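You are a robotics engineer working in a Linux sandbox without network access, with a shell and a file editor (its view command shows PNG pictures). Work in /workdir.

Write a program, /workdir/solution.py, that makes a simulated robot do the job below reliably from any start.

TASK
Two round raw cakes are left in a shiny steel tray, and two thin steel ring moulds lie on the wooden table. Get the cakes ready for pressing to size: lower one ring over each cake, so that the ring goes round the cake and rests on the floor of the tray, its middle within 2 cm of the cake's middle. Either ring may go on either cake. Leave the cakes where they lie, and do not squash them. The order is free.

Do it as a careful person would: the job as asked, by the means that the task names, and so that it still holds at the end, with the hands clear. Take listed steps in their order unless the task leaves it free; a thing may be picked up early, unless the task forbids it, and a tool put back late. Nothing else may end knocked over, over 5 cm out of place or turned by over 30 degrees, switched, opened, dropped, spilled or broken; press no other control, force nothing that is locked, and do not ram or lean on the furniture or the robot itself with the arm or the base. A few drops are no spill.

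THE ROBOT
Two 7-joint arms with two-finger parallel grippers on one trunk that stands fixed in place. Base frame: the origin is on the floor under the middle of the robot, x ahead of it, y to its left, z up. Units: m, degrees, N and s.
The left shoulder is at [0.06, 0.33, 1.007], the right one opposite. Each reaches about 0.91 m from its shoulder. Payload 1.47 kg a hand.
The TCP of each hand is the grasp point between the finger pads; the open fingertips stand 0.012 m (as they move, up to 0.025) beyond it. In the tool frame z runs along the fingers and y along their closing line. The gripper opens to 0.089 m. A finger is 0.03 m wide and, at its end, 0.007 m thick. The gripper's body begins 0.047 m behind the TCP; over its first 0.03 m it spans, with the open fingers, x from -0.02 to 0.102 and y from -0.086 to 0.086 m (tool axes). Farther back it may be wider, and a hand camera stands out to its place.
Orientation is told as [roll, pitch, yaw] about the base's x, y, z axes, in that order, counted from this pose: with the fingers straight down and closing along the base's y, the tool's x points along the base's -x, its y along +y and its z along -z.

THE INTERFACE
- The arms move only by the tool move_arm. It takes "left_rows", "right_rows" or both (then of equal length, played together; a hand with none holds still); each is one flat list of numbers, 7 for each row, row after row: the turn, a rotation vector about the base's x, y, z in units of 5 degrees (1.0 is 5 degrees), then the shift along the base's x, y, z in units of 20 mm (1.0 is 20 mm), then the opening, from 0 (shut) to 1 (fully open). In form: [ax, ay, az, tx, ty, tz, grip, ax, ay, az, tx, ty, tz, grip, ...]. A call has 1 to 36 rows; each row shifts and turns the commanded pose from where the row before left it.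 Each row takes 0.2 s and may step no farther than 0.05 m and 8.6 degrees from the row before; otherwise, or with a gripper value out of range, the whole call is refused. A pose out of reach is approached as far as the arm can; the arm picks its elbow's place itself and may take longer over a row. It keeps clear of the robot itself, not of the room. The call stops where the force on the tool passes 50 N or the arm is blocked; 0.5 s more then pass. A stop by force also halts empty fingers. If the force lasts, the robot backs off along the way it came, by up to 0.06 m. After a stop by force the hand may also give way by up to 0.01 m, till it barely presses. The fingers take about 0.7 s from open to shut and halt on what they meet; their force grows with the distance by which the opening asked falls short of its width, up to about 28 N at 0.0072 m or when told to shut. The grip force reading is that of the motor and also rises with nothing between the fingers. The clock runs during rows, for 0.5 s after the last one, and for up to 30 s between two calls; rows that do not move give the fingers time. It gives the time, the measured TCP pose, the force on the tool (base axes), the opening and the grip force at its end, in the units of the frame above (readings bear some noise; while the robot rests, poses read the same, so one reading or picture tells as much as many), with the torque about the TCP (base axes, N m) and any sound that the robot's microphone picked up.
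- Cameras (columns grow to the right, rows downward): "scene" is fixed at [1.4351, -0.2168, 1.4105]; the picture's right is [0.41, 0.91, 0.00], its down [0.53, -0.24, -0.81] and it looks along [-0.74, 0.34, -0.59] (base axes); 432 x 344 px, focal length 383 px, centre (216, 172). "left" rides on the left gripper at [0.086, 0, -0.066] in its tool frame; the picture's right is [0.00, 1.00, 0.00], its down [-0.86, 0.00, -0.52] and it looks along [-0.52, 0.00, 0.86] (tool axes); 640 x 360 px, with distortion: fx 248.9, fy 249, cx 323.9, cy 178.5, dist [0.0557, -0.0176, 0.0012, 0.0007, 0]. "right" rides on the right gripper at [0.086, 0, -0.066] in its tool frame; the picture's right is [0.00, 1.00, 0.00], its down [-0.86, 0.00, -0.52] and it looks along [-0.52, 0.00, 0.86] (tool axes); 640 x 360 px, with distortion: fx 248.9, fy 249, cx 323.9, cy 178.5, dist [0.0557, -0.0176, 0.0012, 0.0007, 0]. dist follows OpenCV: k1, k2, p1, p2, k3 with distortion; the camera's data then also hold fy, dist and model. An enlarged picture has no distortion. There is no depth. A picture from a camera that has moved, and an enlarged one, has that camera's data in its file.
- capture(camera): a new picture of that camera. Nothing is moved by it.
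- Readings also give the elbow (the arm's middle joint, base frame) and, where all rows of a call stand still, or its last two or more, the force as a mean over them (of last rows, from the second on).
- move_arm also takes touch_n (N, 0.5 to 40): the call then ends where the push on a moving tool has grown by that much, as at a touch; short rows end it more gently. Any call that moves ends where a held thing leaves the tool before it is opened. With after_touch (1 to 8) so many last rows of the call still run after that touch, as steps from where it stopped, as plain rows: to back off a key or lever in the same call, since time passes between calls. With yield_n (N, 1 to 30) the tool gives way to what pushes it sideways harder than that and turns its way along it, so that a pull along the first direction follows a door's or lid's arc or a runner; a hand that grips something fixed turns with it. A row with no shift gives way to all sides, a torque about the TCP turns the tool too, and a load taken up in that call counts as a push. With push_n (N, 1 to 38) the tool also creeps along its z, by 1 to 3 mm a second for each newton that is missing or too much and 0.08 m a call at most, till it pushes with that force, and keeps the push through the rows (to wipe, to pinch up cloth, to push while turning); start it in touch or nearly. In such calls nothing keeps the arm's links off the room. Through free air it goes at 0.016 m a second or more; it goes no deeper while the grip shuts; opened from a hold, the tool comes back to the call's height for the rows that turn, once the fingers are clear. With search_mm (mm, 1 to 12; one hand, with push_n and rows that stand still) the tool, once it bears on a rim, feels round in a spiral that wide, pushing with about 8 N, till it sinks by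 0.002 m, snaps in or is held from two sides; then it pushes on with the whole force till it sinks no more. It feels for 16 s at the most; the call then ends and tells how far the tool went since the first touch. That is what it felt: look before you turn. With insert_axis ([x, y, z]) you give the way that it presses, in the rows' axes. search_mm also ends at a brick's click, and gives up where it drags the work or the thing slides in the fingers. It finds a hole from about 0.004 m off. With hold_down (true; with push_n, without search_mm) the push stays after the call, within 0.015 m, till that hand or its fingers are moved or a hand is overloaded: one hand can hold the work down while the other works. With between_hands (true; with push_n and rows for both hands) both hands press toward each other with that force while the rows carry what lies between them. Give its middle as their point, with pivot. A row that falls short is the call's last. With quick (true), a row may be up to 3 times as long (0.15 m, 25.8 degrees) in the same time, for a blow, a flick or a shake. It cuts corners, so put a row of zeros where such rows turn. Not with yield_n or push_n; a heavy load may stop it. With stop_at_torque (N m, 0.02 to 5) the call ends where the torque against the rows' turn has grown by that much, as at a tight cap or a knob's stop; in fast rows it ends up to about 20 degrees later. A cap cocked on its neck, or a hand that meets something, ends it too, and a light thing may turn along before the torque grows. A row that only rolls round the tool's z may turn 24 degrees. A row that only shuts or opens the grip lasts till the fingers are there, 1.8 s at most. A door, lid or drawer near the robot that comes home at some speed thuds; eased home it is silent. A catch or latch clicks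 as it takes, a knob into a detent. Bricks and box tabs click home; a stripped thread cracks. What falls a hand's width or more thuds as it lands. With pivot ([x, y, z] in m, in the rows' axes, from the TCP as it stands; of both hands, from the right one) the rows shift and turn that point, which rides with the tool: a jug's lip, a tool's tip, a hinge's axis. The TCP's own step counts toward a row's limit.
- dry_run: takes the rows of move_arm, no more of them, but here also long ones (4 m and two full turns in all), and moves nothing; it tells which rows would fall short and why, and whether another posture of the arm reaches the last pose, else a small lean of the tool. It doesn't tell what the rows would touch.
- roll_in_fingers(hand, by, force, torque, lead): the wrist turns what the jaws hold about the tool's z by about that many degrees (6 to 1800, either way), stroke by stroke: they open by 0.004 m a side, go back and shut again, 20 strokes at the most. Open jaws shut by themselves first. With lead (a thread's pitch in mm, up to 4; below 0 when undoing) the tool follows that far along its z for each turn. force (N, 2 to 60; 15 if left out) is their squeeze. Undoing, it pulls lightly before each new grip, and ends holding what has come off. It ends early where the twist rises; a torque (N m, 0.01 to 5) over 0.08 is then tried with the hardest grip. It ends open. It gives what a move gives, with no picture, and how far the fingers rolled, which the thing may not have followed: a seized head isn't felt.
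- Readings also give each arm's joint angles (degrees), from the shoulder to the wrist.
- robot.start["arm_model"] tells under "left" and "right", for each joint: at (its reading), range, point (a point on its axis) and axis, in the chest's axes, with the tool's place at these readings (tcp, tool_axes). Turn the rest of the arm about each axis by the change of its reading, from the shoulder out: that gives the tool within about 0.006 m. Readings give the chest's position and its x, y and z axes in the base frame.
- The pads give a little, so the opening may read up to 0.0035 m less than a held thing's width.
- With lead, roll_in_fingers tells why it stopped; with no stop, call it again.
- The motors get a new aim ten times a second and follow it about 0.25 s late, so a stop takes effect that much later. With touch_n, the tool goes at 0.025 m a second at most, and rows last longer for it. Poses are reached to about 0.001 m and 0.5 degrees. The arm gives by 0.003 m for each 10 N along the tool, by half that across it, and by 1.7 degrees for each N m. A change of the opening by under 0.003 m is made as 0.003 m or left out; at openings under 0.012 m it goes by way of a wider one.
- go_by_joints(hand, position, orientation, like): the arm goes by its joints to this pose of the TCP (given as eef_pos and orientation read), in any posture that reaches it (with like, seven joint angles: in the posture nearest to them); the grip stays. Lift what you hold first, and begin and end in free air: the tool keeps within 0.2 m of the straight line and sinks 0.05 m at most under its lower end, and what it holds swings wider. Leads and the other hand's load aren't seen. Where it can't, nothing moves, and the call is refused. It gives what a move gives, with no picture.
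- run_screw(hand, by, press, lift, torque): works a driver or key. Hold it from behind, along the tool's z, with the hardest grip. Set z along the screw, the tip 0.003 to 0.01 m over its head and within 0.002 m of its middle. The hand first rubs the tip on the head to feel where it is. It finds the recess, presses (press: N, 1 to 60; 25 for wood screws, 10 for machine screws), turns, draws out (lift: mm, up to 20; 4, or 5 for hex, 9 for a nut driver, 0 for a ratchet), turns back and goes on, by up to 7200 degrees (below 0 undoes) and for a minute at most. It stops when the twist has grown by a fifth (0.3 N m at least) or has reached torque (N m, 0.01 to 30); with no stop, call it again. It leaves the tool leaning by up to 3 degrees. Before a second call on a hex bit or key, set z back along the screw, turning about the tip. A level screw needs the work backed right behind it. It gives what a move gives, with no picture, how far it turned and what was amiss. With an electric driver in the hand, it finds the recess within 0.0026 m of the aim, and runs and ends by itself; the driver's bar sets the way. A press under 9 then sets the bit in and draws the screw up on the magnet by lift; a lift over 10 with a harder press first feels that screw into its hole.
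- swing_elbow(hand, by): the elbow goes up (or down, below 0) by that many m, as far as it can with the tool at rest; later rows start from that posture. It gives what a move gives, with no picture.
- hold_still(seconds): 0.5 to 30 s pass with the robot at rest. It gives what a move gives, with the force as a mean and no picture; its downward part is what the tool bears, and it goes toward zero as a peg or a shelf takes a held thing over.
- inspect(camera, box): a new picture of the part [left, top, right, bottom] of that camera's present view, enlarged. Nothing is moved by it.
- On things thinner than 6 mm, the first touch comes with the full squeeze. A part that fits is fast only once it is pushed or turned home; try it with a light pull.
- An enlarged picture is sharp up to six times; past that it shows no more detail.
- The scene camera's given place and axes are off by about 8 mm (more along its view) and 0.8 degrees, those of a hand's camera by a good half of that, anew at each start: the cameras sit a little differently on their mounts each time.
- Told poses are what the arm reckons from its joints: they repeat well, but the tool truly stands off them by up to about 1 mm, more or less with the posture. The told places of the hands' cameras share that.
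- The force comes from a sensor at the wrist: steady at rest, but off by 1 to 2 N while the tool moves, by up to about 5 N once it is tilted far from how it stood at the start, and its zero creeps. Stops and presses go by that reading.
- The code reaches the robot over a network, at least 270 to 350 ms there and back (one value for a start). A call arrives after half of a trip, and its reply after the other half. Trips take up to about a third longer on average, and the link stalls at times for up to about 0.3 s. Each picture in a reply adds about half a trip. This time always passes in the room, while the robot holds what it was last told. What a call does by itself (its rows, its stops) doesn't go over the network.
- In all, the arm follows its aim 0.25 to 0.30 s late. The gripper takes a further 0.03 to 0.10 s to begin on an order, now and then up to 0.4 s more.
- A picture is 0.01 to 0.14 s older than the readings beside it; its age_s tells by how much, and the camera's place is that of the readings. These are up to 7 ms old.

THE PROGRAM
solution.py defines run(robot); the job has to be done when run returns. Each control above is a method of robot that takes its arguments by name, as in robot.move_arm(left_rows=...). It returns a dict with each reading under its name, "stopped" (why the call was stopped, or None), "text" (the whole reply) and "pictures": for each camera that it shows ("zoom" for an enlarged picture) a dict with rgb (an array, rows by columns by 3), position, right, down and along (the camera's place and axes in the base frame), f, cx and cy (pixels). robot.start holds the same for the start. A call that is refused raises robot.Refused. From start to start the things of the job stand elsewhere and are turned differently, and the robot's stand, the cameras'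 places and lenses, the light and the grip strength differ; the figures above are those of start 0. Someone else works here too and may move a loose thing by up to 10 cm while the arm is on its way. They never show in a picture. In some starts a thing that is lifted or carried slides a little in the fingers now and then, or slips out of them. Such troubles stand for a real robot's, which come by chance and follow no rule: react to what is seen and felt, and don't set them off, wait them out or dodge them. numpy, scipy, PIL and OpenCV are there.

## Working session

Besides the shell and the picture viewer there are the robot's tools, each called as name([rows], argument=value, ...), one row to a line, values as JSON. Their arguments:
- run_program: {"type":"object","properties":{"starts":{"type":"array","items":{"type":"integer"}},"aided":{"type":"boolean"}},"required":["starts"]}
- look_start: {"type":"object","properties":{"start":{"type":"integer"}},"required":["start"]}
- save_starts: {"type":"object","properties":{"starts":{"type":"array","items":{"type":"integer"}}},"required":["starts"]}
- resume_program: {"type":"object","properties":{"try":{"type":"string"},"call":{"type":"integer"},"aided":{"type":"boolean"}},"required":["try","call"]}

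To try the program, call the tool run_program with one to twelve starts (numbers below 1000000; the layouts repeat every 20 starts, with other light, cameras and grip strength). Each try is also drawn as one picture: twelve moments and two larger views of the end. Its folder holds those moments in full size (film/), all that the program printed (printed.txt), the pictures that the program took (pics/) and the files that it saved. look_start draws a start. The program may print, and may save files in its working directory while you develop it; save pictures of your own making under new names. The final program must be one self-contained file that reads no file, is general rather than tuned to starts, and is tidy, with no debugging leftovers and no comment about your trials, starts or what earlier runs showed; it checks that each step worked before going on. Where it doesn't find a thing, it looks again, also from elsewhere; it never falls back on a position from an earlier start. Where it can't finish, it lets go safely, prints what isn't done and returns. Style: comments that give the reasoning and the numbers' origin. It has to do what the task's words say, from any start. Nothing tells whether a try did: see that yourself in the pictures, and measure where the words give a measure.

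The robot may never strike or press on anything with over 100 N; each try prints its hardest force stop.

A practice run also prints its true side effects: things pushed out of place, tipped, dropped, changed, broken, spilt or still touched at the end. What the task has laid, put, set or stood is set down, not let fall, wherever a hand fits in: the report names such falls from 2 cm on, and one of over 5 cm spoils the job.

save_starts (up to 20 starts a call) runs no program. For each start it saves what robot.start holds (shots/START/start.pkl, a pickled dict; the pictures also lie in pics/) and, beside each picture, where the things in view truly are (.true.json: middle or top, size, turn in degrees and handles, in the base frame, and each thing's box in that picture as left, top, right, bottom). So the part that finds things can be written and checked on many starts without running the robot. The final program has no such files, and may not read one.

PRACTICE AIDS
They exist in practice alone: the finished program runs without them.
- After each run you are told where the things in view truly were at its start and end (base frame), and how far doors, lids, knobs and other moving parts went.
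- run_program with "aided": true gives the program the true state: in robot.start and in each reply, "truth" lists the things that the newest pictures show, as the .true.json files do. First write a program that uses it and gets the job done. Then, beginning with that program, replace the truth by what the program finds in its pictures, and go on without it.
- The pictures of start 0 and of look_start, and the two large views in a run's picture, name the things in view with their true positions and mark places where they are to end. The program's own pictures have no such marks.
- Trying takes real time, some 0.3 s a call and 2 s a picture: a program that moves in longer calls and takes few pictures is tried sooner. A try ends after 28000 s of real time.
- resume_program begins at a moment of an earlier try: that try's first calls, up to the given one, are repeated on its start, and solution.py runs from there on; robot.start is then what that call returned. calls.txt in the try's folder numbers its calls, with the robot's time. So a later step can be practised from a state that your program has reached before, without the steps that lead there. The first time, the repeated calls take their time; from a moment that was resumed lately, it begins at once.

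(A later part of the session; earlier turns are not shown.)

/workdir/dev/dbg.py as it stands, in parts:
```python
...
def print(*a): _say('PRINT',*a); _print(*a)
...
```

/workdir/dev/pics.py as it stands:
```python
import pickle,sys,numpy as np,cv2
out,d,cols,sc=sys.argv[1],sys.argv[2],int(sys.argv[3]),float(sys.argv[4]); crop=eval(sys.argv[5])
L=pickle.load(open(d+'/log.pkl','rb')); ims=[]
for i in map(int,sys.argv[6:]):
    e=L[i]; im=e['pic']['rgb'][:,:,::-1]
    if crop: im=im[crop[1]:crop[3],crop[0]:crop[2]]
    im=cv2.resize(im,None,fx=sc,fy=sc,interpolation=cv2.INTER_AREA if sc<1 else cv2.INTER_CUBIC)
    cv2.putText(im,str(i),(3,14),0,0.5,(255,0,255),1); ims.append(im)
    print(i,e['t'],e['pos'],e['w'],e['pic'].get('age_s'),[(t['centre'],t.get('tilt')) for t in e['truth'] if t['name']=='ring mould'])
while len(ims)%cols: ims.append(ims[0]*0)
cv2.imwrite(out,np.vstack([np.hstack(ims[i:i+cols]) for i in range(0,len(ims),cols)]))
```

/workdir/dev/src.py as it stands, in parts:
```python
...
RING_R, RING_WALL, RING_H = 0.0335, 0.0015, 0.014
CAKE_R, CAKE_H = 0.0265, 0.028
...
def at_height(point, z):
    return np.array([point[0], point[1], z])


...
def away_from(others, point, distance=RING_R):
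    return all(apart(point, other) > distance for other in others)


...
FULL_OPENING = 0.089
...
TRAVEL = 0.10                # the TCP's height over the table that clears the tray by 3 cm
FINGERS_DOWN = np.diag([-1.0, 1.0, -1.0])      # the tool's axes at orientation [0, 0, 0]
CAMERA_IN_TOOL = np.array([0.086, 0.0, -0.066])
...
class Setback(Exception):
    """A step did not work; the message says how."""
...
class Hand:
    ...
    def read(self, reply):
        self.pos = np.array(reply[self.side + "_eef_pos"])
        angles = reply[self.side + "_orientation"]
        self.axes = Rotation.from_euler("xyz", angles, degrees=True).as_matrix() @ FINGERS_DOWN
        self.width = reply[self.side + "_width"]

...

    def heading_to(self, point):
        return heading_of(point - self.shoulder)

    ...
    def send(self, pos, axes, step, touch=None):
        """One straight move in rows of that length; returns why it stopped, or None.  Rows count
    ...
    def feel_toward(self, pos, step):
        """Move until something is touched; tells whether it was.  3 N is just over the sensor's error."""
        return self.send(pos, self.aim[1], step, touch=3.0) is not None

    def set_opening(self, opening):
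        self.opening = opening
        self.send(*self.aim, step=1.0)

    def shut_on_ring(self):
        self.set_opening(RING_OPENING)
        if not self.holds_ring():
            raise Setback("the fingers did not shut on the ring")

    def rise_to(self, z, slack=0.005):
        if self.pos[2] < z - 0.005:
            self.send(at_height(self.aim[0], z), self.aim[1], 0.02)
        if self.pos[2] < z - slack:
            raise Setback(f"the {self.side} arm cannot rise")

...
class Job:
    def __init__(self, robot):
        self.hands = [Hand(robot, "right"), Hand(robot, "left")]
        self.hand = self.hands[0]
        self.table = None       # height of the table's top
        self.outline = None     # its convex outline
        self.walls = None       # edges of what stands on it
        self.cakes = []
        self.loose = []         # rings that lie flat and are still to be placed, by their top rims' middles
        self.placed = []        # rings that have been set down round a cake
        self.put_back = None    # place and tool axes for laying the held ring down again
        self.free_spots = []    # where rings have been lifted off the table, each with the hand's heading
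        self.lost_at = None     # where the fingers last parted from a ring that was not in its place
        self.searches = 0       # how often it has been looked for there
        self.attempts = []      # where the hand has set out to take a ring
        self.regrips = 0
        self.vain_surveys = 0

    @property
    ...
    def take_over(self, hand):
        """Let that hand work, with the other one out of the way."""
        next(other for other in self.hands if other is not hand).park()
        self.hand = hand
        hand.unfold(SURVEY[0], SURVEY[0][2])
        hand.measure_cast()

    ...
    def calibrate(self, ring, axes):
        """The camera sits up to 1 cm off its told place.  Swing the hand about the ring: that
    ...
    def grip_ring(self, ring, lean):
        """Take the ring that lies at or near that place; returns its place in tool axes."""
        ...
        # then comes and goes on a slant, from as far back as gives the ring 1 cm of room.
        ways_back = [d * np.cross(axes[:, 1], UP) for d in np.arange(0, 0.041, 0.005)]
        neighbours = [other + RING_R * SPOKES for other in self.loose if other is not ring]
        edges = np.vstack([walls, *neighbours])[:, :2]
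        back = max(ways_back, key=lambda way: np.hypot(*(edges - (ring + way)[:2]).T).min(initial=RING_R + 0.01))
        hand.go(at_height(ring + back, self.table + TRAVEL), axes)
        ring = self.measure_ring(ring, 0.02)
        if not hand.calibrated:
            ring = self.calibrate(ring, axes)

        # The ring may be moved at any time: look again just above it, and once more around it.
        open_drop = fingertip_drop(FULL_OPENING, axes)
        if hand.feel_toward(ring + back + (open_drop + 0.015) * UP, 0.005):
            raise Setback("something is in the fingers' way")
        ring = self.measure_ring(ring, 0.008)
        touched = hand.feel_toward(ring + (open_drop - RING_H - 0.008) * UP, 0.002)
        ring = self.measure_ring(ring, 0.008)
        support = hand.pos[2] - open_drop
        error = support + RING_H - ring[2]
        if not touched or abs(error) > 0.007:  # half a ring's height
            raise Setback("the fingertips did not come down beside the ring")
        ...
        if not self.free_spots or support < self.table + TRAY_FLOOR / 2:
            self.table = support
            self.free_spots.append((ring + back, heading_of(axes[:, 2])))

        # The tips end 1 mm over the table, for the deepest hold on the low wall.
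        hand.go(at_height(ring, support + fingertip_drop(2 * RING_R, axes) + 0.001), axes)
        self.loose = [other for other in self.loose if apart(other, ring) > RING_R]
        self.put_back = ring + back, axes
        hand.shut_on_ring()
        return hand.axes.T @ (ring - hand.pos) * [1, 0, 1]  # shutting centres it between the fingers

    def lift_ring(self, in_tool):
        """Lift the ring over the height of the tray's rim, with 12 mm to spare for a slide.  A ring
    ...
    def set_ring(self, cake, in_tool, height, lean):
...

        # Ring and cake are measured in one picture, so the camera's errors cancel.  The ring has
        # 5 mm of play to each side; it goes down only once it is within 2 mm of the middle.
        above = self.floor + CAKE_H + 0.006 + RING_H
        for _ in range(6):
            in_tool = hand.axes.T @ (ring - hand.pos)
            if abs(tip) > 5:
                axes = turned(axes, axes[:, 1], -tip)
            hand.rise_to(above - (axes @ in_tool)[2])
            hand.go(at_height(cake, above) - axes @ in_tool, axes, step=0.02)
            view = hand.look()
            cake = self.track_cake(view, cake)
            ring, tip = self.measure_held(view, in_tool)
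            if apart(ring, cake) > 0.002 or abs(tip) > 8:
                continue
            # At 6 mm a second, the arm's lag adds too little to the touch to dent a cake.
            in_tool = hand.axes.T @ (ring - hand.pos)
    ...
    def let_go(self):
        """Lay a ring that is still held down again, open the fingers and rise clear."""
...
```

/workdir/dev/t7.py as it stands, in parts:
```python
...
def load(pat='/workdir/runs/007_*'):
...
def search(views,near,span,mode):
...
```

```bash
cd /workdir && python - <<'E'
s=open('/workdir/dev/src.py').read()
def rep(a,b):
    global s
    assert s.count(a)==1,(a,s.count(a)); s=s.replace(a,b)
rep('''            ring = self.calibrate(ring, axes)

''','''            ring = self.calibrate(ring, axes)
            self.take_over(hand)  # the swinging upsets the posture, and the plan gains from the truer camera
            return self.grip_ring(ring, lean)

''')
rep('''        """Let that hand work, with the other one out of the way."""''','''        """Make that hand ready for work, with the other one out of the way."""''')
open('/workdir/dev/src.py','w').write(s)
E
awk 'length>120' dev/src.py; cat dev/src.py dev/dbg.py > solution.py
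```

```text
(no output)
```

run_program(starts=[40,43,47,57], aided=true)

```text
start 40: the program ran to its end; ended at 189 s after 96 calls; force stops 0; side effects: none; picture: runs/036_start40/film.png
truly, at the start (base frame, m): ring mould middle [0.501, -0.021, 0.767], turned 77.0 degrees; tray bottom top [0.841, 0.217, 0.763], turned -44.0 degrees; ring mould middle [0.594, -0.123, 0.767], turned -51.0 degrees; raw cake middle [0.671, 0.159, 0.777]; raw cake middle [0.771, 0.059, 0.775]
truly, at the end (base frame, m): ring mould middle [0.67, 0.159, 0.77], turned 63.0 degrees; tray bottom top [0.841, 0.217, 0.763], turned -44.0 degrees; ring mould middle [0.772, 0.061, 0.77], turned -40.0 degrees; raw cake middle [0.671, 0.159, 0.777]; raw cake middle [0.771, 0.059, 0.775]; steel tray middle [0.841, 0.217, 0.783], turned -44.0 degrees; dough lump middle [0.772, -0.195, 0.771]
Setback: the ring is no longer where it lay.
Both rings lie round their cakes, 2 and 0 mm off the middle.

start 43: the program ran to its end; ended at 163 s after 83 calls; force stops 0; side effects: none; picture: runs/036_start43/film.png
truly, at the start (base frame, m): ring mould middle [0.401, -0.012, 0.767], turned -145.0 degrees; tray bottom top [0.805, 0.111, 0.763], turned -44.0 degrees; ring mould middle [0.473, -0.116, 0.767], turned -156.0 degrees; raw cake middle [0.636, 0.053, 0.777]; raw cake middle [0.736, -0.047, 0.775]; dough lump middle [0.737, -0.301, 0.771]
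truly, at the end (base frame, m): ring mould middle [0.636, 0.052, 0.77], turned -150.0 degrees; tray bottom top [0.805, 0.111, 0.763], turned -44.0 degrees; ring mould middle [0.737, -0.044, 0.77], turned -162.0 degrees; raw cake middle [0.636, 0.053, 0.777]; raw cake middle [0.736, -0.047, 0.775]; steel tray middle [0.805, 0.111, 0.783], turned -44.0 degrees; dough lump middle [0.737, -0.301, 0.771]
Both rings lie round their cakes, 2 and 1 mm off the middle.

start 47: the program ran to its end; ended at 281 s after 146 calls; force stops 0; side effects: none; picture: runs/036_start47/film.png
truly, at the start (base frame, m): ring mould middle [0.348, 0.016, 0.767], turned 109.0 degrees; tray bottom top [0.77, 0.147, 0.763], turned -44.0 degrees; ring mould middle [0.52, -0.116, 0.767], turned 60.0 degrees; raw cake middle [0.601, 0.088, 0.777]; raw cake middle [0.7, -0.011, 0.775]; dough lump middle [0.702, -0.265, 0.771]; steel tray middle [0.77, 0.147, 0.783], turned -44.0 degrees
truly, at the end (base frame, m): ring mould middle [0.602, 0.089, 0.77], turned 95.0 degrees; tray bottom top [0.77, 0.147, 0.763], turned -44.0 degrees; ring mould middle [0.701, -0.009, 0.77], turned 49.0 degrees; raw cake middle [0.601, 0.088, 0.777]; raw cake middle [0.7, -0.011, 0.775]; steel tray middle [0.77, 0.147, 0.783], turned -44.0 degrees; dough lump middle [0.702, -0.265, 0.771]
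Setback: the ring slipped out of the fingers.
Setback: the ring has shifted in the fingers.
Setback: the ring has shifted in the fingers.
Both rings lie round their cakes, 1 and 1 mm off the middle.

start 57: the program ran to its end; ended at 160 s after 85 calls; force stops 0; side effects: none; picture: runs/036_start57/film.png
truly, at the start (base frame, m): ring mould middle [0.403, -0.001, 0.767], turned 78.0 degrees; tray bottom top [0.805, 0.111, 0.763], turned -44.0 degrees; ring mould middle [0.502, -0.16, 0.767], turned -113.0 degrees; raw cake middle [0.636, 0.053, 0.777]; raw cake middle [0.736, -0.047, 0.775]; dough lump middle [0.737, -0.301, 0.771]
truly, at the end (base frame, m): ring mould middle [0.637, 0.053, 0.77], turned 68.0 degrees; tray bottom top [0.805, 0.111, 0.763], turned -44.0 degrees; ring mould middle [0.737, -0.044, 0.77], turned -107.0 degrees; raw cake middle [0.636, 0.053, 0.777]; raw cake middle [0.736, -0.047, 0.775]; steel tray middle [0.805, 0.111, 0.783], turned -44.0 degrees; dough lump middle [0.737, -0.301, 0.771]
Both rings lie round their cakes, 2 and 0 mm off the middle.
```

```bash
cd /workdir && cp dev/src.py solution.py; n=$(ls runs | tail -1 | cut -c1-3); python - $n <<'E'
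import glob,re,sys
for f in sorted(glob.glob('runs/%s_*'%sys.argv[1])):
    out=[]; 
    for l in open(f+'/log.txt'):
        if 'unfold<' in l: out.append([])
        m=re.search(r'\[([^\]]*)\] \[[^\]]*\] F.* q \[([^\]]*)\]',l)
        if out and m and float(m.group(1).split(',')[1])<0.3: out[-1].append(int(m.group(2).split()[1]))
    print(f[5:],'min joint 2 after each reset',[min(o) for o in out])
E
```

```text
036_start40 min joint 2 after each reset [16, 32, 42, 33]
036_start43 min joint 2 after each reset [0, 36, 23]
036_start47 min joint 2 after each reset [10, 43, 12, 42, 36, 35]
036_start57 min joint 2 after each reset [-12, 23, 39]
```

```bash
cd /workdir && cat dev/src.py dev/dbg.py dev/exp2.py > solution.py; cat dev/exp2.py | head -30; grep -l "leaning (" runs/01[67]_*/log.txt
```

```text
# ---- EXPERIMENT: deliberate drops on the way, followed by the program's own recovery
_X={'rng':None,'n':0}
_set_ring=Job.set_ring
def _dropping(job, cake, in_tool, height, lean):
    hand=job.hand
    if _X['rng'] is None: _X['rng']=np.random.default_rng(int(hand.robot.start['pictures']['scene']['rgb'].astype(int).sum()))
    rng=_X['rng']; _X['n']+=1
    if _X['n'] not in (1,3): return _set_ring(job,cake,in_tool,height,lean)
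    kind=rng.choice(['rim','rim','cake','beyond','beyond','floor'])
    axes=job.clear_axes(hand,cake,lean,job.walls)
    goal=at_height(cake,height)-axes@in_tool; start=hand.aim[0]
    n=np.linalg.norm(goal-start); cosv=(goal-start)@direction(46.0)/n
    back={'rim':(0.139+rng.uniform(-0.045,0.025))/cosv,'cake':rng.uniform(0.0,0.055),'beyond':-0.012,'floor':rng.uniform(0.06,0.09)}[kind]
    moving = kind!='beyond' and rng.random()<0.5
    end=start+(goal-start)*(1-back/n); g0=RING_OPENING/FULL_OPENING
    if kind in('cake','beyond'):
        back=abs(back) if kind=='cake' else rng.uniform(0.006,0.02); moving=moving and back>0.02
        start=goal-0.07*np.cross(UP,axes[:,1]); hand.go(start,axes,step=0.03); goal=goal-0.021*UP; n=np.linalg.norm(goal-start); end=start+(goal-start)*(1-back/n); moving=False
    if moving:
        d=(goal-start)/n; hand.go(end-0.06*d,axes,step=0.03)
        row=lambda g:[0,0,0,*map(float,d*1.5),g]
        hand.read(hand.robot.move_arm(**{hand.side+'_rows':row(g0)*2+row(0.85)*(2 if back>0.05 else 1)}))
        hand.aim=hand.pos,hand.axes
    else:
        hand.go(end,axes,step=0.03)
        hand.read(hand.robot.move_arm(**{hand.side+'_rows':[0,0,0,0,0,0,0.82]*2}))
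    hand.read(hand.robot.move_arm(**{hand.side+'_rows':[0,0,0,0,0,0,g0]*2}))
    raise Setback('TEST DROP %s %s %.3f'%(kind,moving,back))
Job.set_ring=_dropping
runs/016_start20/log.txt
runs/016_start36/log.txt
runs/016_start37/log.txt
runs/016_start39/log.txt
runs/017_start20/log.txt
runs/017_start36/log.txt
```

run_program(starts=[20,36,37], aided=true)

```text
start 20: the program ran to its end; ended at 368 s after 178 calls; force stops 0; side effects: none; picture: runs/037_start20/film.png
truly, at the start (base frame, m): ring mould middle [0.501, -0.021, 0.767], turned 77.0 degrees; tray bottom top [0.841, 0.217, 0.763], turned -44.0 degrees; ring mould middle [0.594, -0.123, 0.767], turned -51.0 degrees; raw cake middle [0.671, 0.159, 0.777]; raw cake middle [0.771, 0.059, 0.775]; dough lump middle [0.772, -0.195, 0.771]
truly, at the end (base frame, m): ring mould middle [0.67, 0.159, 0.77], turned 55.0 degrees; tray bottom top [0.841, 0.217, 0.763], turned -44.0 degrees; ring mould middle [0.753, -0.009, 0.77], turned -23.0 degrees; raw cake middle [0.671, 0.159, 0.777]; raw cake middle [0.753, -0.011, 0.775]; steel tray middle [0.841, 0.217, 0.783], turned -44.0 degrees; dough lump middle [0.772, -0.195, 0.771]
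Setback: TEST DROP floor False 0.077.
Setback: TEST DROP beyond False 0.008.
Setback: a cake is not to be seen where it lay.
Both rings lie round their cakes, 1 and 1 mm off the middle.

start 36: the program ran to its end; ended at 369 s after 158 calls; force stops 0; side effects: ring tipped; picture: runs/037_start36/film.png
truly, at the start (base frame, m): ring mould middle [0.457, -0.048, 0.767], turned -65.0 degrees; tray bottom top [0.841, 0.147, 0.763], turned -44.0 degrees; ring mould middle [0.628, -0.178, 0.767], turned -115.0 degrees; raw cake middle [0.671, 0.088, 0.777]; raw cake middle [0.771, -0.011, 0.775]; dough lump middle [0.772, -0.265, 0.771]
truly, at the end (base frame, m): ring mould middle [0.671, 0.088, 0.77], turned -56.0 degrees; tray bottom top [0.841, 0.147, 0.763], turned -44.0 degrees; ring mould middle [0.772, -0.01, 0.77], turned 27.0 degrees; raw cake middle [0.671, 0.088, 0.777]; raw cake middle [0.771, -0.011, 0.775]; steel tray middle [0.841, 0.147, 0.783], turned -44.0 degrees; dough lump middle [0.772, -0.265, 0.771]
Setback: TEST DROP beyond False 0.012.
Setback: TEST DROP rim True 0.136.
Both rings lie round their cakes, 0 and 1 mm off the middle.

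start 37: the program ran to its end; ended at 386 s after 175 calls; force stops 0; side effects: none; picture: runs/037_start37/film.png
truly, at the start (base frame, m): ring mould middle [0.403, -0.001, 0.767], turned 78.0 degrees; tray bottom top [0.805, 0.111, 0.763], turned -44.0 degrees; ring mould middle [0.502, -0.16, 0.767], turned -113.0 degrees; raw cake middle [0.636, 0.053, 0.777]; raw cake middle [0.736, -0.047, 0.775]; dough lump middle [0.737, -0.301, 0.771]
truly, at the end (base frame, m): ring mould middle [0.636, 0.053, 0.77], turned -99.0 degrees; tray bottom top [0.805, 0.111, 0.763], turned -44.0 degrees; ring mould middle [0.738, -0.044, 0.77], turned 62.0 degrees; raw cake middle [0.636, 0.053, 0.777]; raw cake middle [0.736, -0.047, 0.775]; steel tray middle [0.805, 0.111, 0.783], turned -44.0 degrees; dough lump middle [0.737, -0.301, 0.771]
Setback: TEST DROP beyond False 0.009.
Setback: the ring is no longer where it lay.
Setback: the ring has been moved.
Setback: TEST DROP rim True 0.152.
Both rings lie round their cakes, 2 and 0 mm off the middle.
```

```bash
cd /workdir && cp dev/src.py solution.py; n=$(ls runs | tail -1 | cut -c1-3); grep -h "leaning " runs/${n}_*/log.txt | cut -c1-170
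```

```text
    leaning (array([0.7616, 0.0608, 0.7789]), 18, -168) [([0.67, 0.159, 0.77], 0), ([0.76, 0.06, 0.78], 18)]
    leaning (array([ 0.7569, -0.0195,  0.7806]), 21, -160) [([0.457, -0.048, 0.767], 0), ([0.756, -0.02, 0.782], 21)]
    leaning (array([ 0.6685, -0.1409,  0.7957]), 90, 45) [([0.671, 0.088, 0.77], 0), ([0.667, -0.14, 0.794], 90)]
    leaning (array([0.6213, 0.051 , 0.7811]), 23, -164) [([0.623, 0.049, 0.783], 23), ([0.502, -0.16, 0.767], 0)]
    leaning (array([ 0.5742, -0.043 ,  0.7937]), 56, 44) [([0.636, 0.053, 0.77], 0), ([0.575, -0.045, 0.795], 55)]
```

```bash
cd /workdir && python - <<'E'
import pickle,numpy as np
L=pickle.load(open('runs/037_start20/log.pkl','rb')); last=None
for i,e in enumerate(L):
    c=[t['centre'] for t in e['truth'] if t['name']=='raw cake' and t['centre'][0]>0.72]
    if c and last and np.linalg.norm(np.subtract(c[0],last[2]))>0.004: print('before',last,'\nafter',(i,e['t'],c[0],e['pos'].tolist())); t0,t1=last[1],e['t']
    if c: last=(i,e['t'],c[0],e['pos'].tolist())
for l in open('runs/037_start20/log.txt'):
    if l.startswith('t ') and t0<=float(l.split()[1])<=t1: print(l[:120].rstrip())
E
```

```text
before (38, 205.5, [0.771, 0.059, 0.775], [0.6648, 0.0066, 0.8794]) 
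after (39, 259.2, [0.753, -0.011, 0.775], [0.5565, -0.139, 0.8791])
t 205.5 send<go [0.6648, 0.0066, 0.8794] [0.1, 30.9, -150.8] F [0.0, 0.0, 0.1] w 0.0888 q [-18  51  60  96 -72  38  42]
t 233.8 send<go [0.7505, 0.0572, 0.8599] [0.3, 30.8, -167.9] F [-0.3, 0.2, -0.1] w 0.0888 q [  6  65  49  60 -70  50  50
t 242.7 send<feel_toward [0.7491, 0.0579, 0.7878] [0.3, 30.8, -167.9] F [-0.1, 0.0, 0.4] w 0.0888 q [  7  71  46  60 -75
t 244.1 send<set_opening [0.7491, 0.058, 0.7882] [0.3, 30.8, -167.9] F [0.1, 0.0, 0.4] w 0.0676 q [  7  71  46  60 -75
t 245.8 send<rise_to [0.7496, 0.0579, 0.859] [0.3, 30.7, -167.9] F [-0.3, 0.3, -0.1] w 0.0676 q [  6  65  49  60 -70  50
t 248.2 send<go [0.5935, -0.1233, 0.8594] [0.0, 13.2, -158.8] F [-0.4, 0.4, -0.3] w 0.0676 q [-39  43  70 112 -56  49  3
t 254.8 send<feel_toward [0.5944, -0.1232, 0.7825] [0.1, 13.1, -158.7] F [0.1, 0.0, 0.6] w 0.0676 q [-33  49  59 112 -65
t 256.1 send<set_opening [0.5944, -0.1232, 0.7825] [0.1, 13.1, -158.7] F [-0.2, 0.0, 0.4] w 0.0888 q [-33  49  59 112 -6
t 257.7 send<rise_to [0.5938, -0.1239, 0.8608] [0.1, 13.2, -158.7] F [-0.2, 0.1, 0.3] w 0.0888 q [-39  42  69 112 -56  4
t 259.2 send<go [0.5565, -0.139, 0.8791] [-0.2, 30.9, -159.2] F [0.0, 0.0, 0.3] w 0.0888 q [-56  27  74 133 -72  20  53]
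```

```bash
cd /workdir && awk '$2>=205 && $2<=250' runs/037_start20/calls.txt | tr '\n' ';'; ls runs/037_start20/film; printf 'def run(robot):\n    print(robot.start["t"])\n' > solution.py
```

```text
109 205.5 s move_arm;110 205.8 s capture;111 233.8 s move_arm;112 242.7 s move_arm;113 244.1 s move_arm;114 245.8 s move_arm;115 248.2 s move_arm;00_0s.png
01_24s.png
02_48s.png
03_70s.png
04_90s.png
05_108s.png
06_146s.png
07_174s.png
08_234s.png
09_277s.png
10_328s.png
11_368s.png
```

resume_program(try="037_start20", call=114)

```text
start 20: the program ran to its end; ended at 246 s after 0 calls; force stops 0; side effects: ring is still touched; picture: runs/038_start20/film.png
truly, at the start (base frame, m): ring mould middle [0.501, -0.021, 0.767], turned 77.0 degrees; tray bottom top [0.841, 0.217, 0.763], turned -44.0 degrees; ring mould middle [0.594, -0.123, 0.767], turned -51.0 degrees; raw cake middle [0.671, 0.159, 0.777]; raw cake middle [0.771, 0.059, 0.775]; dough lump middle [0.772, -0.195, 0.771]
truly, at the end (base frame, m): ring mould middle [0.67, 0.159, 0.77], turned 55.0 degrees; tray bottom top [0.841, 0.217, 0.764], turned -44.0 degrees; ring mould middle [0.761, 0.06, 0.851], turned -43.0 degrees; raw cake middle [0.671, 0.159, 0.777]; raw cake middle [0.793, 0.053, 0.824]; steel tray middle [0.841, 0.217, 0.783], turned -44.0 degrees; dough lump middle [0.772, -0.195, 0.771]; steel cup middle [1.15, 0.102, 0.815], turned -45.0 degrees; dough strip middle [0.884, -0.345, 0.769]; filling tray middle [1.163, -0.053, 0.776], turned -40.0 degrees
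245.8
```

resume_program(try="037_start20", call=115)

```text
start 20: the program ran to its end; ended at 248 s after 0 calls; force stops 0; side effects: ring is still touched; picture: runs/039_start20/film.png
truly, at the start (base frame, m): ring mould middle [0.501, -0.021, 0.767], turned 77.0 degrees; tray bottom top [0.841, 0.217, 0.763], turned -44.0 degrees; ring mould middle [0.594, -0.123, 0.767], turned -51.0 degrees; raw cake middle [0.671, 0.159, 0.777]; raw cake middle [0.771, 0.059, 0.775]; dough lump middle [0.772, -0.195, 0.771]
truly, at the end (base frame, m): ring mould middle [0.67, 0.159, 0.77], turned 55.0 degrees; tray bottom top [0.841, 0.217, 0.764], turned -44.0 degrees; ring mould middle [0.602, -0.12, 0.849], turned -32.0 degrees; raw cake middle [0.671, 0.159, 0.777]; raw cake middle [0.753, -0.011, 0.775]; dough lump middle [0.772, -0.195, 0.771]; dough strip middle [0.884, -0.345, 0.769]; steel tray middle [0.841, 0.217, 0.783], turned -44.0 degrees
248.2
```

```bash
cd /workdir && cp dev/src.py solution.py && md5sum solution.py
```

```text
c9dd4bccafad2b23a9f19550d77890e7  solution.py
```

```bash
cd /workdir && cat > solution.py <<'E'
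import numpy as np
def run(robot):
    g = 0.059 / 0.089
    def show(tag):
        T = robot.capture(camera="right")["truth"]
        print(tag, [(t["name"][:3], t["centre"], t.get("tilt")) for t in T if t["name"] in ("raw cake", "ring mould") and t["centre"][0] > 0.72])
    show("start")
    for k in range(6):
        r = robot.move_arm(right_rows=[0, 0, 0, 0, 0, 0.05, g] * 6)
        show("up %d F%s" % (6 * k + 6, r["right_wrist_force"]))
E
```

```text
(no output)
```

resume_program(try="037_start20", call=113, aided=true)

```text
start 20: the program ran to its end; ended at 260 s after 13 calls; force stops 0; side effects: ring is still touched; picture: runs/040_start20/film.png
truly, at the start (base frame, m): ring mould middle [0.501, -0.021, 0.767], turned 77.0 degrees; tray bottom top [0.841, 0.217, 0.763], turned -44.0 degrees; ring mould middle [0.594, -0.123, 0.767], turned -51.0 degrees; raw cake middle [0.671, 0.159, 0.777]; raw cake middle [0.771, 0.059, 0.775]; dough lump middle [0.772, -0.195, 0.771]
truly, at the end (base frame, m): ring mould middle [0.67, 0.159, 0.77], turned 55.0 degrees; tray bottom top [0.841, 0.217, 0.764], turned -44.0 degrees; ring mould middle [0.761, 0.06, 0.816], turned -43.0 degrees; raw cake middle [0.671, 0.159, 0.777]; raw cake middle [0.771, 0.059, 0.775]; steel tray middle [0.841, 0.217, 0.783], turned -44.0 degrees; dough lump middle [0.772, -0.195, 0.771]; steel cup middle [1.15, 0.102, 0.815], turned -45.0 degrees; dough strip middle [0.884, -0.345, 0.769]; filling tray middle [1.163, -0.053, 0.776], turned -40.0 degrees
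start [('rin', [0.761, 0.06, 0.78], 18), ('raw', [0.771, 0.059, 0.775], None)]
up 6 F[-0.2, 0.0, 0.0] [('rin', [0.76, 0.06, 0.786], 18), ('raw', [0.771, 0.059, 0.775], None)]
up 12 F[-0.1, 0.1, 0.0] [('rin', [0.761, 0.06, 0.792], 18), ('raw', [0.771, 0.059, 0.775], None)]
up 18 F[-0.2, 0.1, -0.2] [('rin', [0.761, 0.06, 0.799], 18), ('raw', [0.771, 0.059, 0.775], None)]
up 24 F[-0.1, 0.0, 0.0] [('rin', [0.761, 0.06, 0.804], 18), ('raw', [0.771, 0.059, 0.775], None)]
up 30 F[-0.2, 0.0, 0.1] [('rin', [0.761, 0.06, 0.81], 18), ('raw', [0.771, 0.059, 0.775], None)]
up 36 F[-0.1, 0.0, -0.1] [('rin', [0.761, 0.06, 0.816], 18), ('raw', [0.771, 0.059, 0.775], None)]
```

```bash
cd /workdir && cp dev/src.py solution.py; python dev/pics.py dev/o.png runs/037_start20 2 2.5 "(230,100,420,260)" 37 38 | cut -c1-200
```

```text
37 203.0 [0.7165 0.0369 0.8793] 0.0888 0.027 [([0.67, 0.159, 0.77], 0), ([0.76, 0.06, 0.78], 18)]
38 205.5 [0.6648 0.0066 0.8794] 0.0888 0.038 [([0.67, 0.159, 0.77], 0), ([0.76, 0.06, 0.78], 18)]
```

View /workdir/dev/o.png

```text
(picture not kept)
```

```bash
cd /workdir && python - <<'E'
s=open('/workdir/dev/src.py').read()
def rep(a,b):
    global s
    assert s.count(a)==1,(a,s.count(a)); s=s.replace(a,b)
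rep('''    def rise_to(self, z, slack=0.005):
        if self.pos[2] < z - 0.005:
            self.send(at_height(self.aim[0], z), self.aim[1], 0.02)
''','''    def rise_to(self, z, slack=0.005, step=0.02):
        if self.pos[2] < z - 0.005:
            self.send(at_height(self.aim[0], z), self.aim[1], step)
''')
rep('''FINGERS_DOWN = np.diag''','''CREEP = 0.001                # 5 mm a second; lifted briskly, a ring that rests on a cake may pluck it up
FINGERS_DOWN = np.diag''')
rep("hand.rise_to(above - (axes @ in_tool)[2])","hand.rise_to(above - (axes @ in_tool)[2], step=CREEP)")
rep('''        hand.shut_on_ring()
        self.let_go()
''','''        hand.shut_on_ring()
        hand.rise_to(pos[2] + CAKE_H, step=CREEP)
        self.let_go()
''')
open('/workdir/dev/src.py','w').write(s)
E
awk 'length>120' dev/src.py; cat dev/src.py dev/dbg.py dev/exp2.py > solution.py
```

```text
(no output)
```

run_program(starts=[20,37,39], aided=true)

```text
start 20: the program ran to its end; ended at 340 s after 161 calls; force stops 0; side effects: none; picture: runs/041_start20/film.png
truly, at the start (base frame, m): ring mould middle [0.501, -0.021, 0.767], turned 77.0 degrees; tray bottom top [0.841, 0.217, 0.763], turned -44.0 degrees; ring mould middle [0.594, -0.123, 0.767], turned -51.0 degrees; raw cake middle [0.671, 0.159, 0.777]; raw cake middle [0.771, 0.059, 0.775]; dough lump middle [0.772, -0.195, 0.771]
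truly, at the end (base frame, m): ring mould middle [0.671, 0.159, 0.77], turned 81.0 degrees; tray bottom top [0.841, 0.217, 0.763], turned -44.0 degrees; ring mould middle [0.773, 0.061, 0.77], turned -38.0 degrees; raw cake middle [0.671, 0.159, 0.777]; raw cake middle [0.771, 0.059, 0.775]; steel tray middle [0.841, 0.217, 0.783], turned -44.0 degrees; dough lump middle [0.772, -0.195, 0.771]
Setback: TEST DROP beyond False 0.011.
Setback: the ring is no longer where it lay.
Setback: TEST DROP rim False 0.141.
Both rings lie round their cakes, 2 and 1 mm off the middle.

start 37: the program ran to its end; ended at 965 s after 363 calls; force stops 0; side effects: cake was pushed out of place; picture: runs/041_start37/film.png
truly, at the start (base frame, m): ring mould middle [0.403, -0.001, 0.767], turned 78.0 degrees; tray bottom top [0.805, 0.111, 0.763], turned -44.0 degrees; ring mould middle [0.502, -0.16, 0.767], turned -113.0 degrees; raw cake middle [0.636, 0.053, 0.777]; raw cake middle [0.736, -0.047, 0.775]; dough lump middle [0.737, -0.301, 0.771]
truly, at the end (base frame, m): ring mould middle [0.396, 0.001, 0.767], turned 96.0 degrees; tray bottom top [0.813, 0.118, 0.764], turned -45.0 degrees; ring mould middle [0.501, -0.159, 0.767], turned -123.0 degrees; raw cake middle [0.45, 0.008, 0.776]; raw cake middle [0.74, -0.039, 0.775]; dough lump middle [0.737, -0.301, 0.771]
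Setback: TEST DROP beyond False 0.009.
Setback: a cake is not to be seen where it lay.
Setback: TEST DROP rim True 0.117.
Setback: the ring has been moved.
Setback: the right arm falls short of [ 0.307 -0.234  0.879].
Setback: the ring would not go down round the cake.
Setback: the right arm falls short of [ 0.306 -0.234  0.879].
Setback: the ring would not go down round the cake.
Not done: 2 of the 2 cakes are still without a ring.

start 39: the program ran to its end; ended at 367 s after 157 calls; force stops 0; side effects: ring tipped; picture: runs/041_start39/film.png
truly, at the start (base frame, m): ring mould middle [0.42, -0.018, 0.767], turned 59.0 degrees; tray bottom top [0.805, 0.111, 0.763], turned -44.0 degrees; ring mould middle [0.52, -0.124, 0.767], turned 169.0 degrees; raw cake middle [0.636, 0.053, 0.777]; raw cake middle [0.736, -0.047, 0.775]; dough lump middle [0.737, -0.301, 0.771]
truly, at the end (base frame, m): ring mould middle [0.634, 0.053, 0.77], turned 152.0 degrees; tray bottom top [0.805, 0.111, 0.763], turned -44.0 degrees; ring mould middle [0.736, -0.044, 0.77], turned -178.0 degrees; raw cake middle [0.636, 0.053, 0.777]; raw cake middle [0.736, -0.047, 0.775]; steel tray middle [0.805, 0.111, 0.783], turned -44.0 degrees; dough lump middle [0.737, -0.301, 0.771]
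Setback: TEST DROP rim True 0.097.
Setback: TEST DROP rim False 0.200.
Both rings lie round their cakes, 1 and 2 mm off the middle.
```

```bash
cd /workdir && cp dev/src.py solution.py; n=$(ls runs | tail -1 | cut -c1-3); grep "leaning " runs/${n}_*/log.txt | cut -c1-190
```

```text
runs/041_start20/log.txt:    leaning (array([0.6584, 0.1547, 0.782 ]), 25, -156) [([0.658, 0.155, 0.783], 23), ([0.594, -0.123, 0.767], 0)]
runs/041_start37/log.txt:    leaning (array([0.6208, 0.0517, 0.7813]), 23, -164) [([0.622, 0.05, 0.783], 23), ([0.502, -0.16, 0.767], 0)]
runs/041_start37/log.txt:    leaning (array([ 0.6244, -0.0916,  0.7922]), 51, 45) [([0.399, 0.002, 0.767], 0), ([0.626, -0.093, 0.794], 53)]
runs/041_start37/log.txt:    leaning None [([0.399, 0.002, 0.767], 0), ([0.503, -0.159, 0.767], 0)]
runs/041_start37/log.txt:    leaning None [([0.399, 0.002, 0.767], 0), ([0.503, -0.159, 0.767], 0)]
runs/041_start37/log.txt:    leaning None [([0.399, 0.002, 0.767], 0), ([0.503, -0.159, 0.767], 0)]
runs/041_start37/log.txt:    leaning None [([0.399, 0.002, 0.767], 0), ([0.503, -0.159, 0.767], 0)]
runs/041_start37/log.txt:    leaning None [([0.398, 0.002, 0.767], 0), ([0.502, -0.159, 0.767], 0)]
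runs/041_start37/log.txt:    leaning None [([0.398, 0.002, 0.767], 0), ([0.502, -0.159, 0.767], 0)]
runs/041_start37/log.txt:    leaning None [([0.398, 0.002, 0.767], 0), ([0.502, -0.159, 0.767], 0)]
runs/041_start37/log.txt:    leaning None [([0.398, 0.002, 0.767], 0), ([0.502, -0.159, 0.767], 0)]
runs/041_start39/log.txt:    leaning None [([0.634, 0.053, 0.77], 0), ([0.598, 0.007, 0.778], 167)]
runs/041_start39/log.txt:    leaning None [([0.634, 0.053, 0.77], 0), ([0.598, 0.007, 0.778], 167)]
runs/041_start39/log.txt:    leaning (array([0.598 , 0.0072, 0.7759]), 12, -143) [([0.634, 0.053, 0.77], 0), ([0.598, 0.007, 0.778], 167)]
```

```bash
cd /workdir && grep -n -A6 -m1 "leaning (" runs/041_start37/log.txt | cut -c1-125; t=$(grep -A6 -m1 "leaning (" runs/041_start37/log.txt | grep set_opening | head -1 | cut -d' ' -f2); grep " $t s" runs/041_start37/calls.txt
cat > dev/probe_free.py <<'E'
import numpy as np
def run(robot):
    g = 0.059 / 0.089
    def show(tag):
        T = robot.capture(camera="right")["truth"]
        print(tag, [(t["centre"], t.get("tilt")) for t in T if t["name"] in ("raw cake", "ring mould") and t["centre"][0] < 0.7 and t["centre"][1] > 0])
    show("start")
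    for k in range(4):
        r = robot.move_arm(right_rows=[*ROW, g] * 7)
        show("F%s" % (r["right_wrist_force"]))
E
(echo "ROW=[0,0,0,0,0,0.05]"; cat dev/probe_free.py) > solution.py
```

```text
73:    leaning (array([0.6208, 0.0517, 0.7813]), 23, -164) [([0.622, 0.05, 0.783], 23), ([0.502, -0.16, 0.767], 0)]
74-t 136.4 send<go [0.6122, 0.0496, 0.8593] [0.2, 14.6, -164.2] F [0.3, 0.1, 0.0] w 0.0889 q [ -5  52  58  86 -59  58  51] 
75-t 144.1 send<feel_toward [0.6115, 0.0491, 0.7918] [0.2, 14.9, -164.0] F [0.1, 0.4, -0.2] w 0.0889 q [ -3  58  54  87 -64  
76-t 146.1 send<set_opening [0.6115, 0.049, 0.792] [0.2, 14.9, -164.1] F [0.2, 0.2, -0.2] w 0.0668 q [ -3  58  54  87 -64  52
77-t 152.8 send<rise_to [0.6115, 0.049, 0.8208] [0.2, 14.9, -164.1] F [0.0, 0.2, -1.2] w 0.0668 q [ -4  55  55  87 -62  54  5
78-t 154.1 send<rise_to [0.6116, 0.0492, 0.8597] [0.2, 14.9, -164.1] F [-0.3, 0.6, -0.3] w 0.0668 q [ -5  52  58  86 -59  58 
79-t 156.8 send<go [0.4001, -0.0009, 0.86] [0.0, -0.1, -136.2] F [-0.2, 0.4, -0.5] w 0.0668 q [-29  40  82 122 -47  61  34] 
60 146.1 s move_arm
```

resume_program(try="041_start37", call=60, aided=true)

```text
start 37: the program ran to its end; ended at 158 s after 9 calls; force stops 0; side effects: ring is still touched; picture: runs/042_start37/film.png
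truly, at the start (base frame, m): ring mould middle [0.403, -0.001, 0.767], turned 78.0 degrees; tray bottom top [0.805, 0.111, 0.763], turned -44.0 degrees; ring mould middle [0.502, -0.16, 0.767], turned -113.0 degrees; raw cake middle [0.636, 0.053, 0.777]; raw cake middle [0.736, -0.047, 0.775]; dough lump middle [0.737, -0.301, 0.771]
truly, at the end (base frame, m): ring mould middle [0.622, 0.051, 0.811], turned 71.0 degrees; tray bottom top [0.805, 0.111, 0.764], turned -44.0 degrees; ring mould middle [0.502, -0.16, 0.767], turned -113.0 degrees; raw cake middle [0.639, 0.053, 0.801]; raw cake middle [0.736, -0.047, 0.775]; steel tray middle [0.805, 0.111, 0.783], turned -44.0 degrees; dough lump middle [0.737, -0.301, 0.771]
start [([0.622, 0.051, 0.783], 23), ([0.636, 0.053, 0.777], None)]
F[0.0, 0.1, -0.8] [([0.622, 0.051, 0.79], 23), ([0.639, 0.053, 0.779], None)]
F[0.0, 0.1, -1.0] [([0.621, 0.05, 0.796], 23), ([0.639, 0.053, 0.786], None)]
F[-0.2, 0.3, -0.8] [([0.622, 0.05, 0.804], 23), ([0.639, 0.053, 0.794], None)]
F[-0.1, 0.0, -0.9] [([0.622, 0.051, 0.811], 23), ([0.639, 0.053, 0.801], None)]
```

```bash
cd /workdir && (echo "ROW=[0,0,0,-0.0188,-0.0054,0.046]"; cat dev/probe_free.py) > solution.py
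```

```text
(no output)
```

resume_program(try="041_start37", call=60, aided=true)

```text
start 37: the program ran to its end; ended at 158 s after 9 calls; force stops 0; side effects: ring is still touched; picture: runs/043_start37/film.png
truly, at the start (base frame, m): ring mould middle [0.403, -0.001, 0.767], turned 78.0 degrees; tray bottom top [0.805, 0.111, 0.763], turned -44.0 degrees; ring mould middle [0.502, -0.16, 0.767], turned -113.0 degrees; raw cake middle [0.636, 0.053, 0.777]; raw cake middle [0.736, -0.047, 0.775]; dough lump middle [0.737, -0.301, 0.771]
truly, at the end (base frame, m): ring mould middle [0.611, 0.048, 0.808], turned 71.0 degrees; tray bottom top [0.805, 0.111, 0.764], turned -44.0 degrees; ring mould middle [0.502, -0.16, 0.767], turned -113.0 degrees; raw cake middle [0.628, 0.051, 0.798]; raw cake middle [0.736, -0.047, 0.775]; steel tray middle [0.805, 0.111, 0.783], turned -44.0 degrees; dough lump middle [0.737, -0.301, 0.771]
start [([0.622, 0.051, 0.783], 23), ([0.636, 0.053, 0.777], None)]
F[0.1, 0.0, -0.7] [([0.619, 0.05, 0.789], 23), ([0.636, 0.053, 0.779], None)]
F[0.0, 0.1, -0.6] [([0.617, 0.049, 0.796], 23), ([0.634, 0.052, 0.786], None)]
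F[0.1, 0.2, -0.5] [([0.614, 0.049, 0.802], 23), ([0.631, 0.052, 0.792], None)]
F[-0.3, 0.1, -0.9] [([0.611, 0.048, 0.808], 23), ([0.628, 0.051, 0.798], None)]
```

```bash
cd /workdir && cp dev/src.py solution.py
```

```text
(no output)
```

```bash
cd /workdir && python - <<'E'
s=open('/workdir/dev/src.py').read()
def rep(a,b):
    global s
    assert s.count(a)==1,(a,s.count(a)); s=s.replace(a,b)
rep("CREEP = 0.001                # 5 mm a second; lifted briskly, a ring that rests on a cake may pluck it up\n",
    "CREEP = 0.001                # a row's step for 5 mm a second, which gives a cake time to part from a ring\n")
rep('''    def heading_to(self, point):''','''    def load(self):
        """The downward force on the resting tool, as a mean that is steady enough to weigh by."""
        return -self.robot.hold_still(seconds=1.0)[self.side + "_wrist_force"][2]

    def heading_to(self, point):''')
rep('''        hand.shut_on_ring()
        hand.rise_to(pos[2] + CAKE_H, step=CREEP)
        self.let_go()
''','''        unladen = hand.load()
        hand.shut_on_ring()
        if not away_from(self.cakes, middle, RING_R + CAKE_R):
            # A ring that has fallen on a cake may be stuck in it.  The ring weighs 0.3 N, a cake 0.6 N more.
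            hand.rise_to(pos[2] + 0.02, step=CREEP)
            if hand.load() > unladen + 0.6:
                hand.feel_toward(pos, CREEP)
                hand.set_opening(FULL_OPENING)
                self.dead_ends += 1
                raise Setback("a cake clings to the fallen ring")
        self.let_go()
''')
rep("        self.vain_surveys = 0\n","        self.dead_ends = 0      # setbacks that trying again is unlikely to mend\n")
s=s.replace("vain_surveys","dead_ends")
open('/workdir/dev/src.py','w').write(s)
E
awk 'length>120' dev/src.py; sed -e "s/rng.choice(\['rim','rim','cake','beyond','beyond','floor'\])/'beyond'/" dev/exp2.py > dev/exp5.py; grep -c "kind='beyond'" dev/exp5.py; cat dev/src.py dev/dbg.py dev/exp5.py > solution.py
```

```text
1
```

run_program(starts=[37,20,36], aided=true)

```text
start 37: the program ran to its end; ended at 369 s after 163 calls; force stops 0; side effects: none; picture: runs/044_start37/film.png
truly, at the start (base frame, m): ring mould middle [0.403, -0.001, 0.767], turned 78.0 degrees; tray bottom top [0.805, 0.111, 0.763], turned -44.0 degrees; ring mould middle [0.502, -0.16, 0.767], turned -113.0 degrees; raw cake middle [0.636, 0.053, 0.777]; raw cake middle [0.736, -0.047, 0.775]; dough lump middle [0.737, -0.301, 0.771]
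truly, at the end (base frame, m): ring mould middle [0.637, 0.054, 0.77], turned -99.0 degrees; tray bottom top [0.805, 0.111, 0.763], turned -44.0 degrees; ring mould middle [0.738, -0.045, 0.77], turned 86.0 degrees; raw cake middle [0.636, 0.053, 0.777]; raw cake middle [0.736, -0.047, 0.775]; steel tray middle [0.805, 0.111, 0.783], turned -44.0 degrees; dough lump middle [0.737, -0.301, 0.771]
Setback: TEST DROP beyond False 0.018.
Setback: TEST DROP beyond False 0.015.
Both rings lie round their cakes, 2 and 1 mm off the middle.

start 20: the program ran to its end; ended at 849 s after 294 calls; force stops 0; side effects: ring tipped; picture: runs/044_start20/film.png
truly, at the start (base frame, m): ring mould middle [0.501, -0.021, 0.767], turned 77.0 degrees; tray bottom top [0.841, 0.217, 0.763], turned -44.0 degrees; ring mould middle [0.594, -0.123, 0.767], turned -51.0 degrees; raw cake middle [0.671, 0.159, 0.777]; raw cake middle [0.771, 0.059, 0.775]; dough lump middle [0.772, -0.195, 0.771]
truly, at the end (base frame, m): ring mould middle [0.552, -0.08, 0.794], turned 128.0 degrees; tray bottom top [0.841, 0.217, 0.764], turned -44.0 degrees; ring mould middle [0.772, 0.062, 0.77], turned -122.0 degrees; raw cake middle [0.671, 0.159, 0.777]; raw cake middle [0.771, 0.059, 0.775]; steel tray middle [0.841, 0.217, 0.783], turned -44.0 degrees; dough lump middle [0.772, -0.195, 0.771]
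Setback: the ring is no longer where it lay.
Setback: TEST DROP beyond False 0.007.
Setback: the ring would not go down round the cake.
Setback: the ring is no longer where it lay.
Setback: the ring is no longer where it lay.
Setback: TEST DROP beyond False 0.010.
Setback: the ring has been moved.
Setback: the ring has been moved.
Setback: the fallen ring does not lie flat yet.
Not done: 1 of the 2 cakes are still without a ring.

start 36: the program ran to its end; ended at 543 s after 241 calls; force stops 0; side effects: none; picture: runs/044_start36/film.png
truly, at the start (base frame, m): ring mould middle [0.457, -0.048, 0.767], turned -65.0 degrees; tray bottom top [0.841, 0.147, 0.763], turned -44.0 degrees; ring mould middle [0.628, -0.178, 0.767], turned -115.0 degrees; raw cake middle [0.671, 0.088, 0.777]; raw cake middle [0.771, -0.011, 0.775]; dough lump middle [0.772, -0.265, 0.771]
truly, at the end (base frame, m): ring mould middle [0.671, 0.088, 0.77], turned -43.0 degrees; tray bottom top [0.841, 0.147, 0.763], turned -44.0 degrees; ring mould middle [0.773, -0.011, 0.77], turned -114.0 degrees; raw cake middle [0.671, 0.088, 0.777]; raw cake middle [0.771, -0.012, 0.775]; steel tray middle [0.841, 0.147, 0.783], turned -44.0 degrees; dough lump middle [0.772, -0.265, 0.771]
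Setback: TEST DROP beyond False 0.013.
Setback: a cake clings to the fallen ring.
Setback: the ring is no longer where it lay.
Setback: TEST DROP beyond False 0.019.
Setback: the ring has shifted in the fingers.
Setback: the ring slipped out of the fingers.
Both rings lie round their cakes, 1 and 1 mm off the middle.
```

```bash
cd /workdir && cp dev/src.py solution.py; n=$(ls runs | tail -1 | cut -c1-3); for d in runs/${n}_*; do echo $d $(grep "load<" $d/log.txt | sed -E 's/.*F \[[^,]*,[^,]*, ([^]]*)\].*/\1/' | tr '\n' ' '); done
```

```text
runs/044_start20 0.3 -0.1
runs/044_start36 0.3 -0.4 0.4 -0.1 0.1 -0.1
runs/044_start37 -0.2 -0.4 -0.4 -0.7
```

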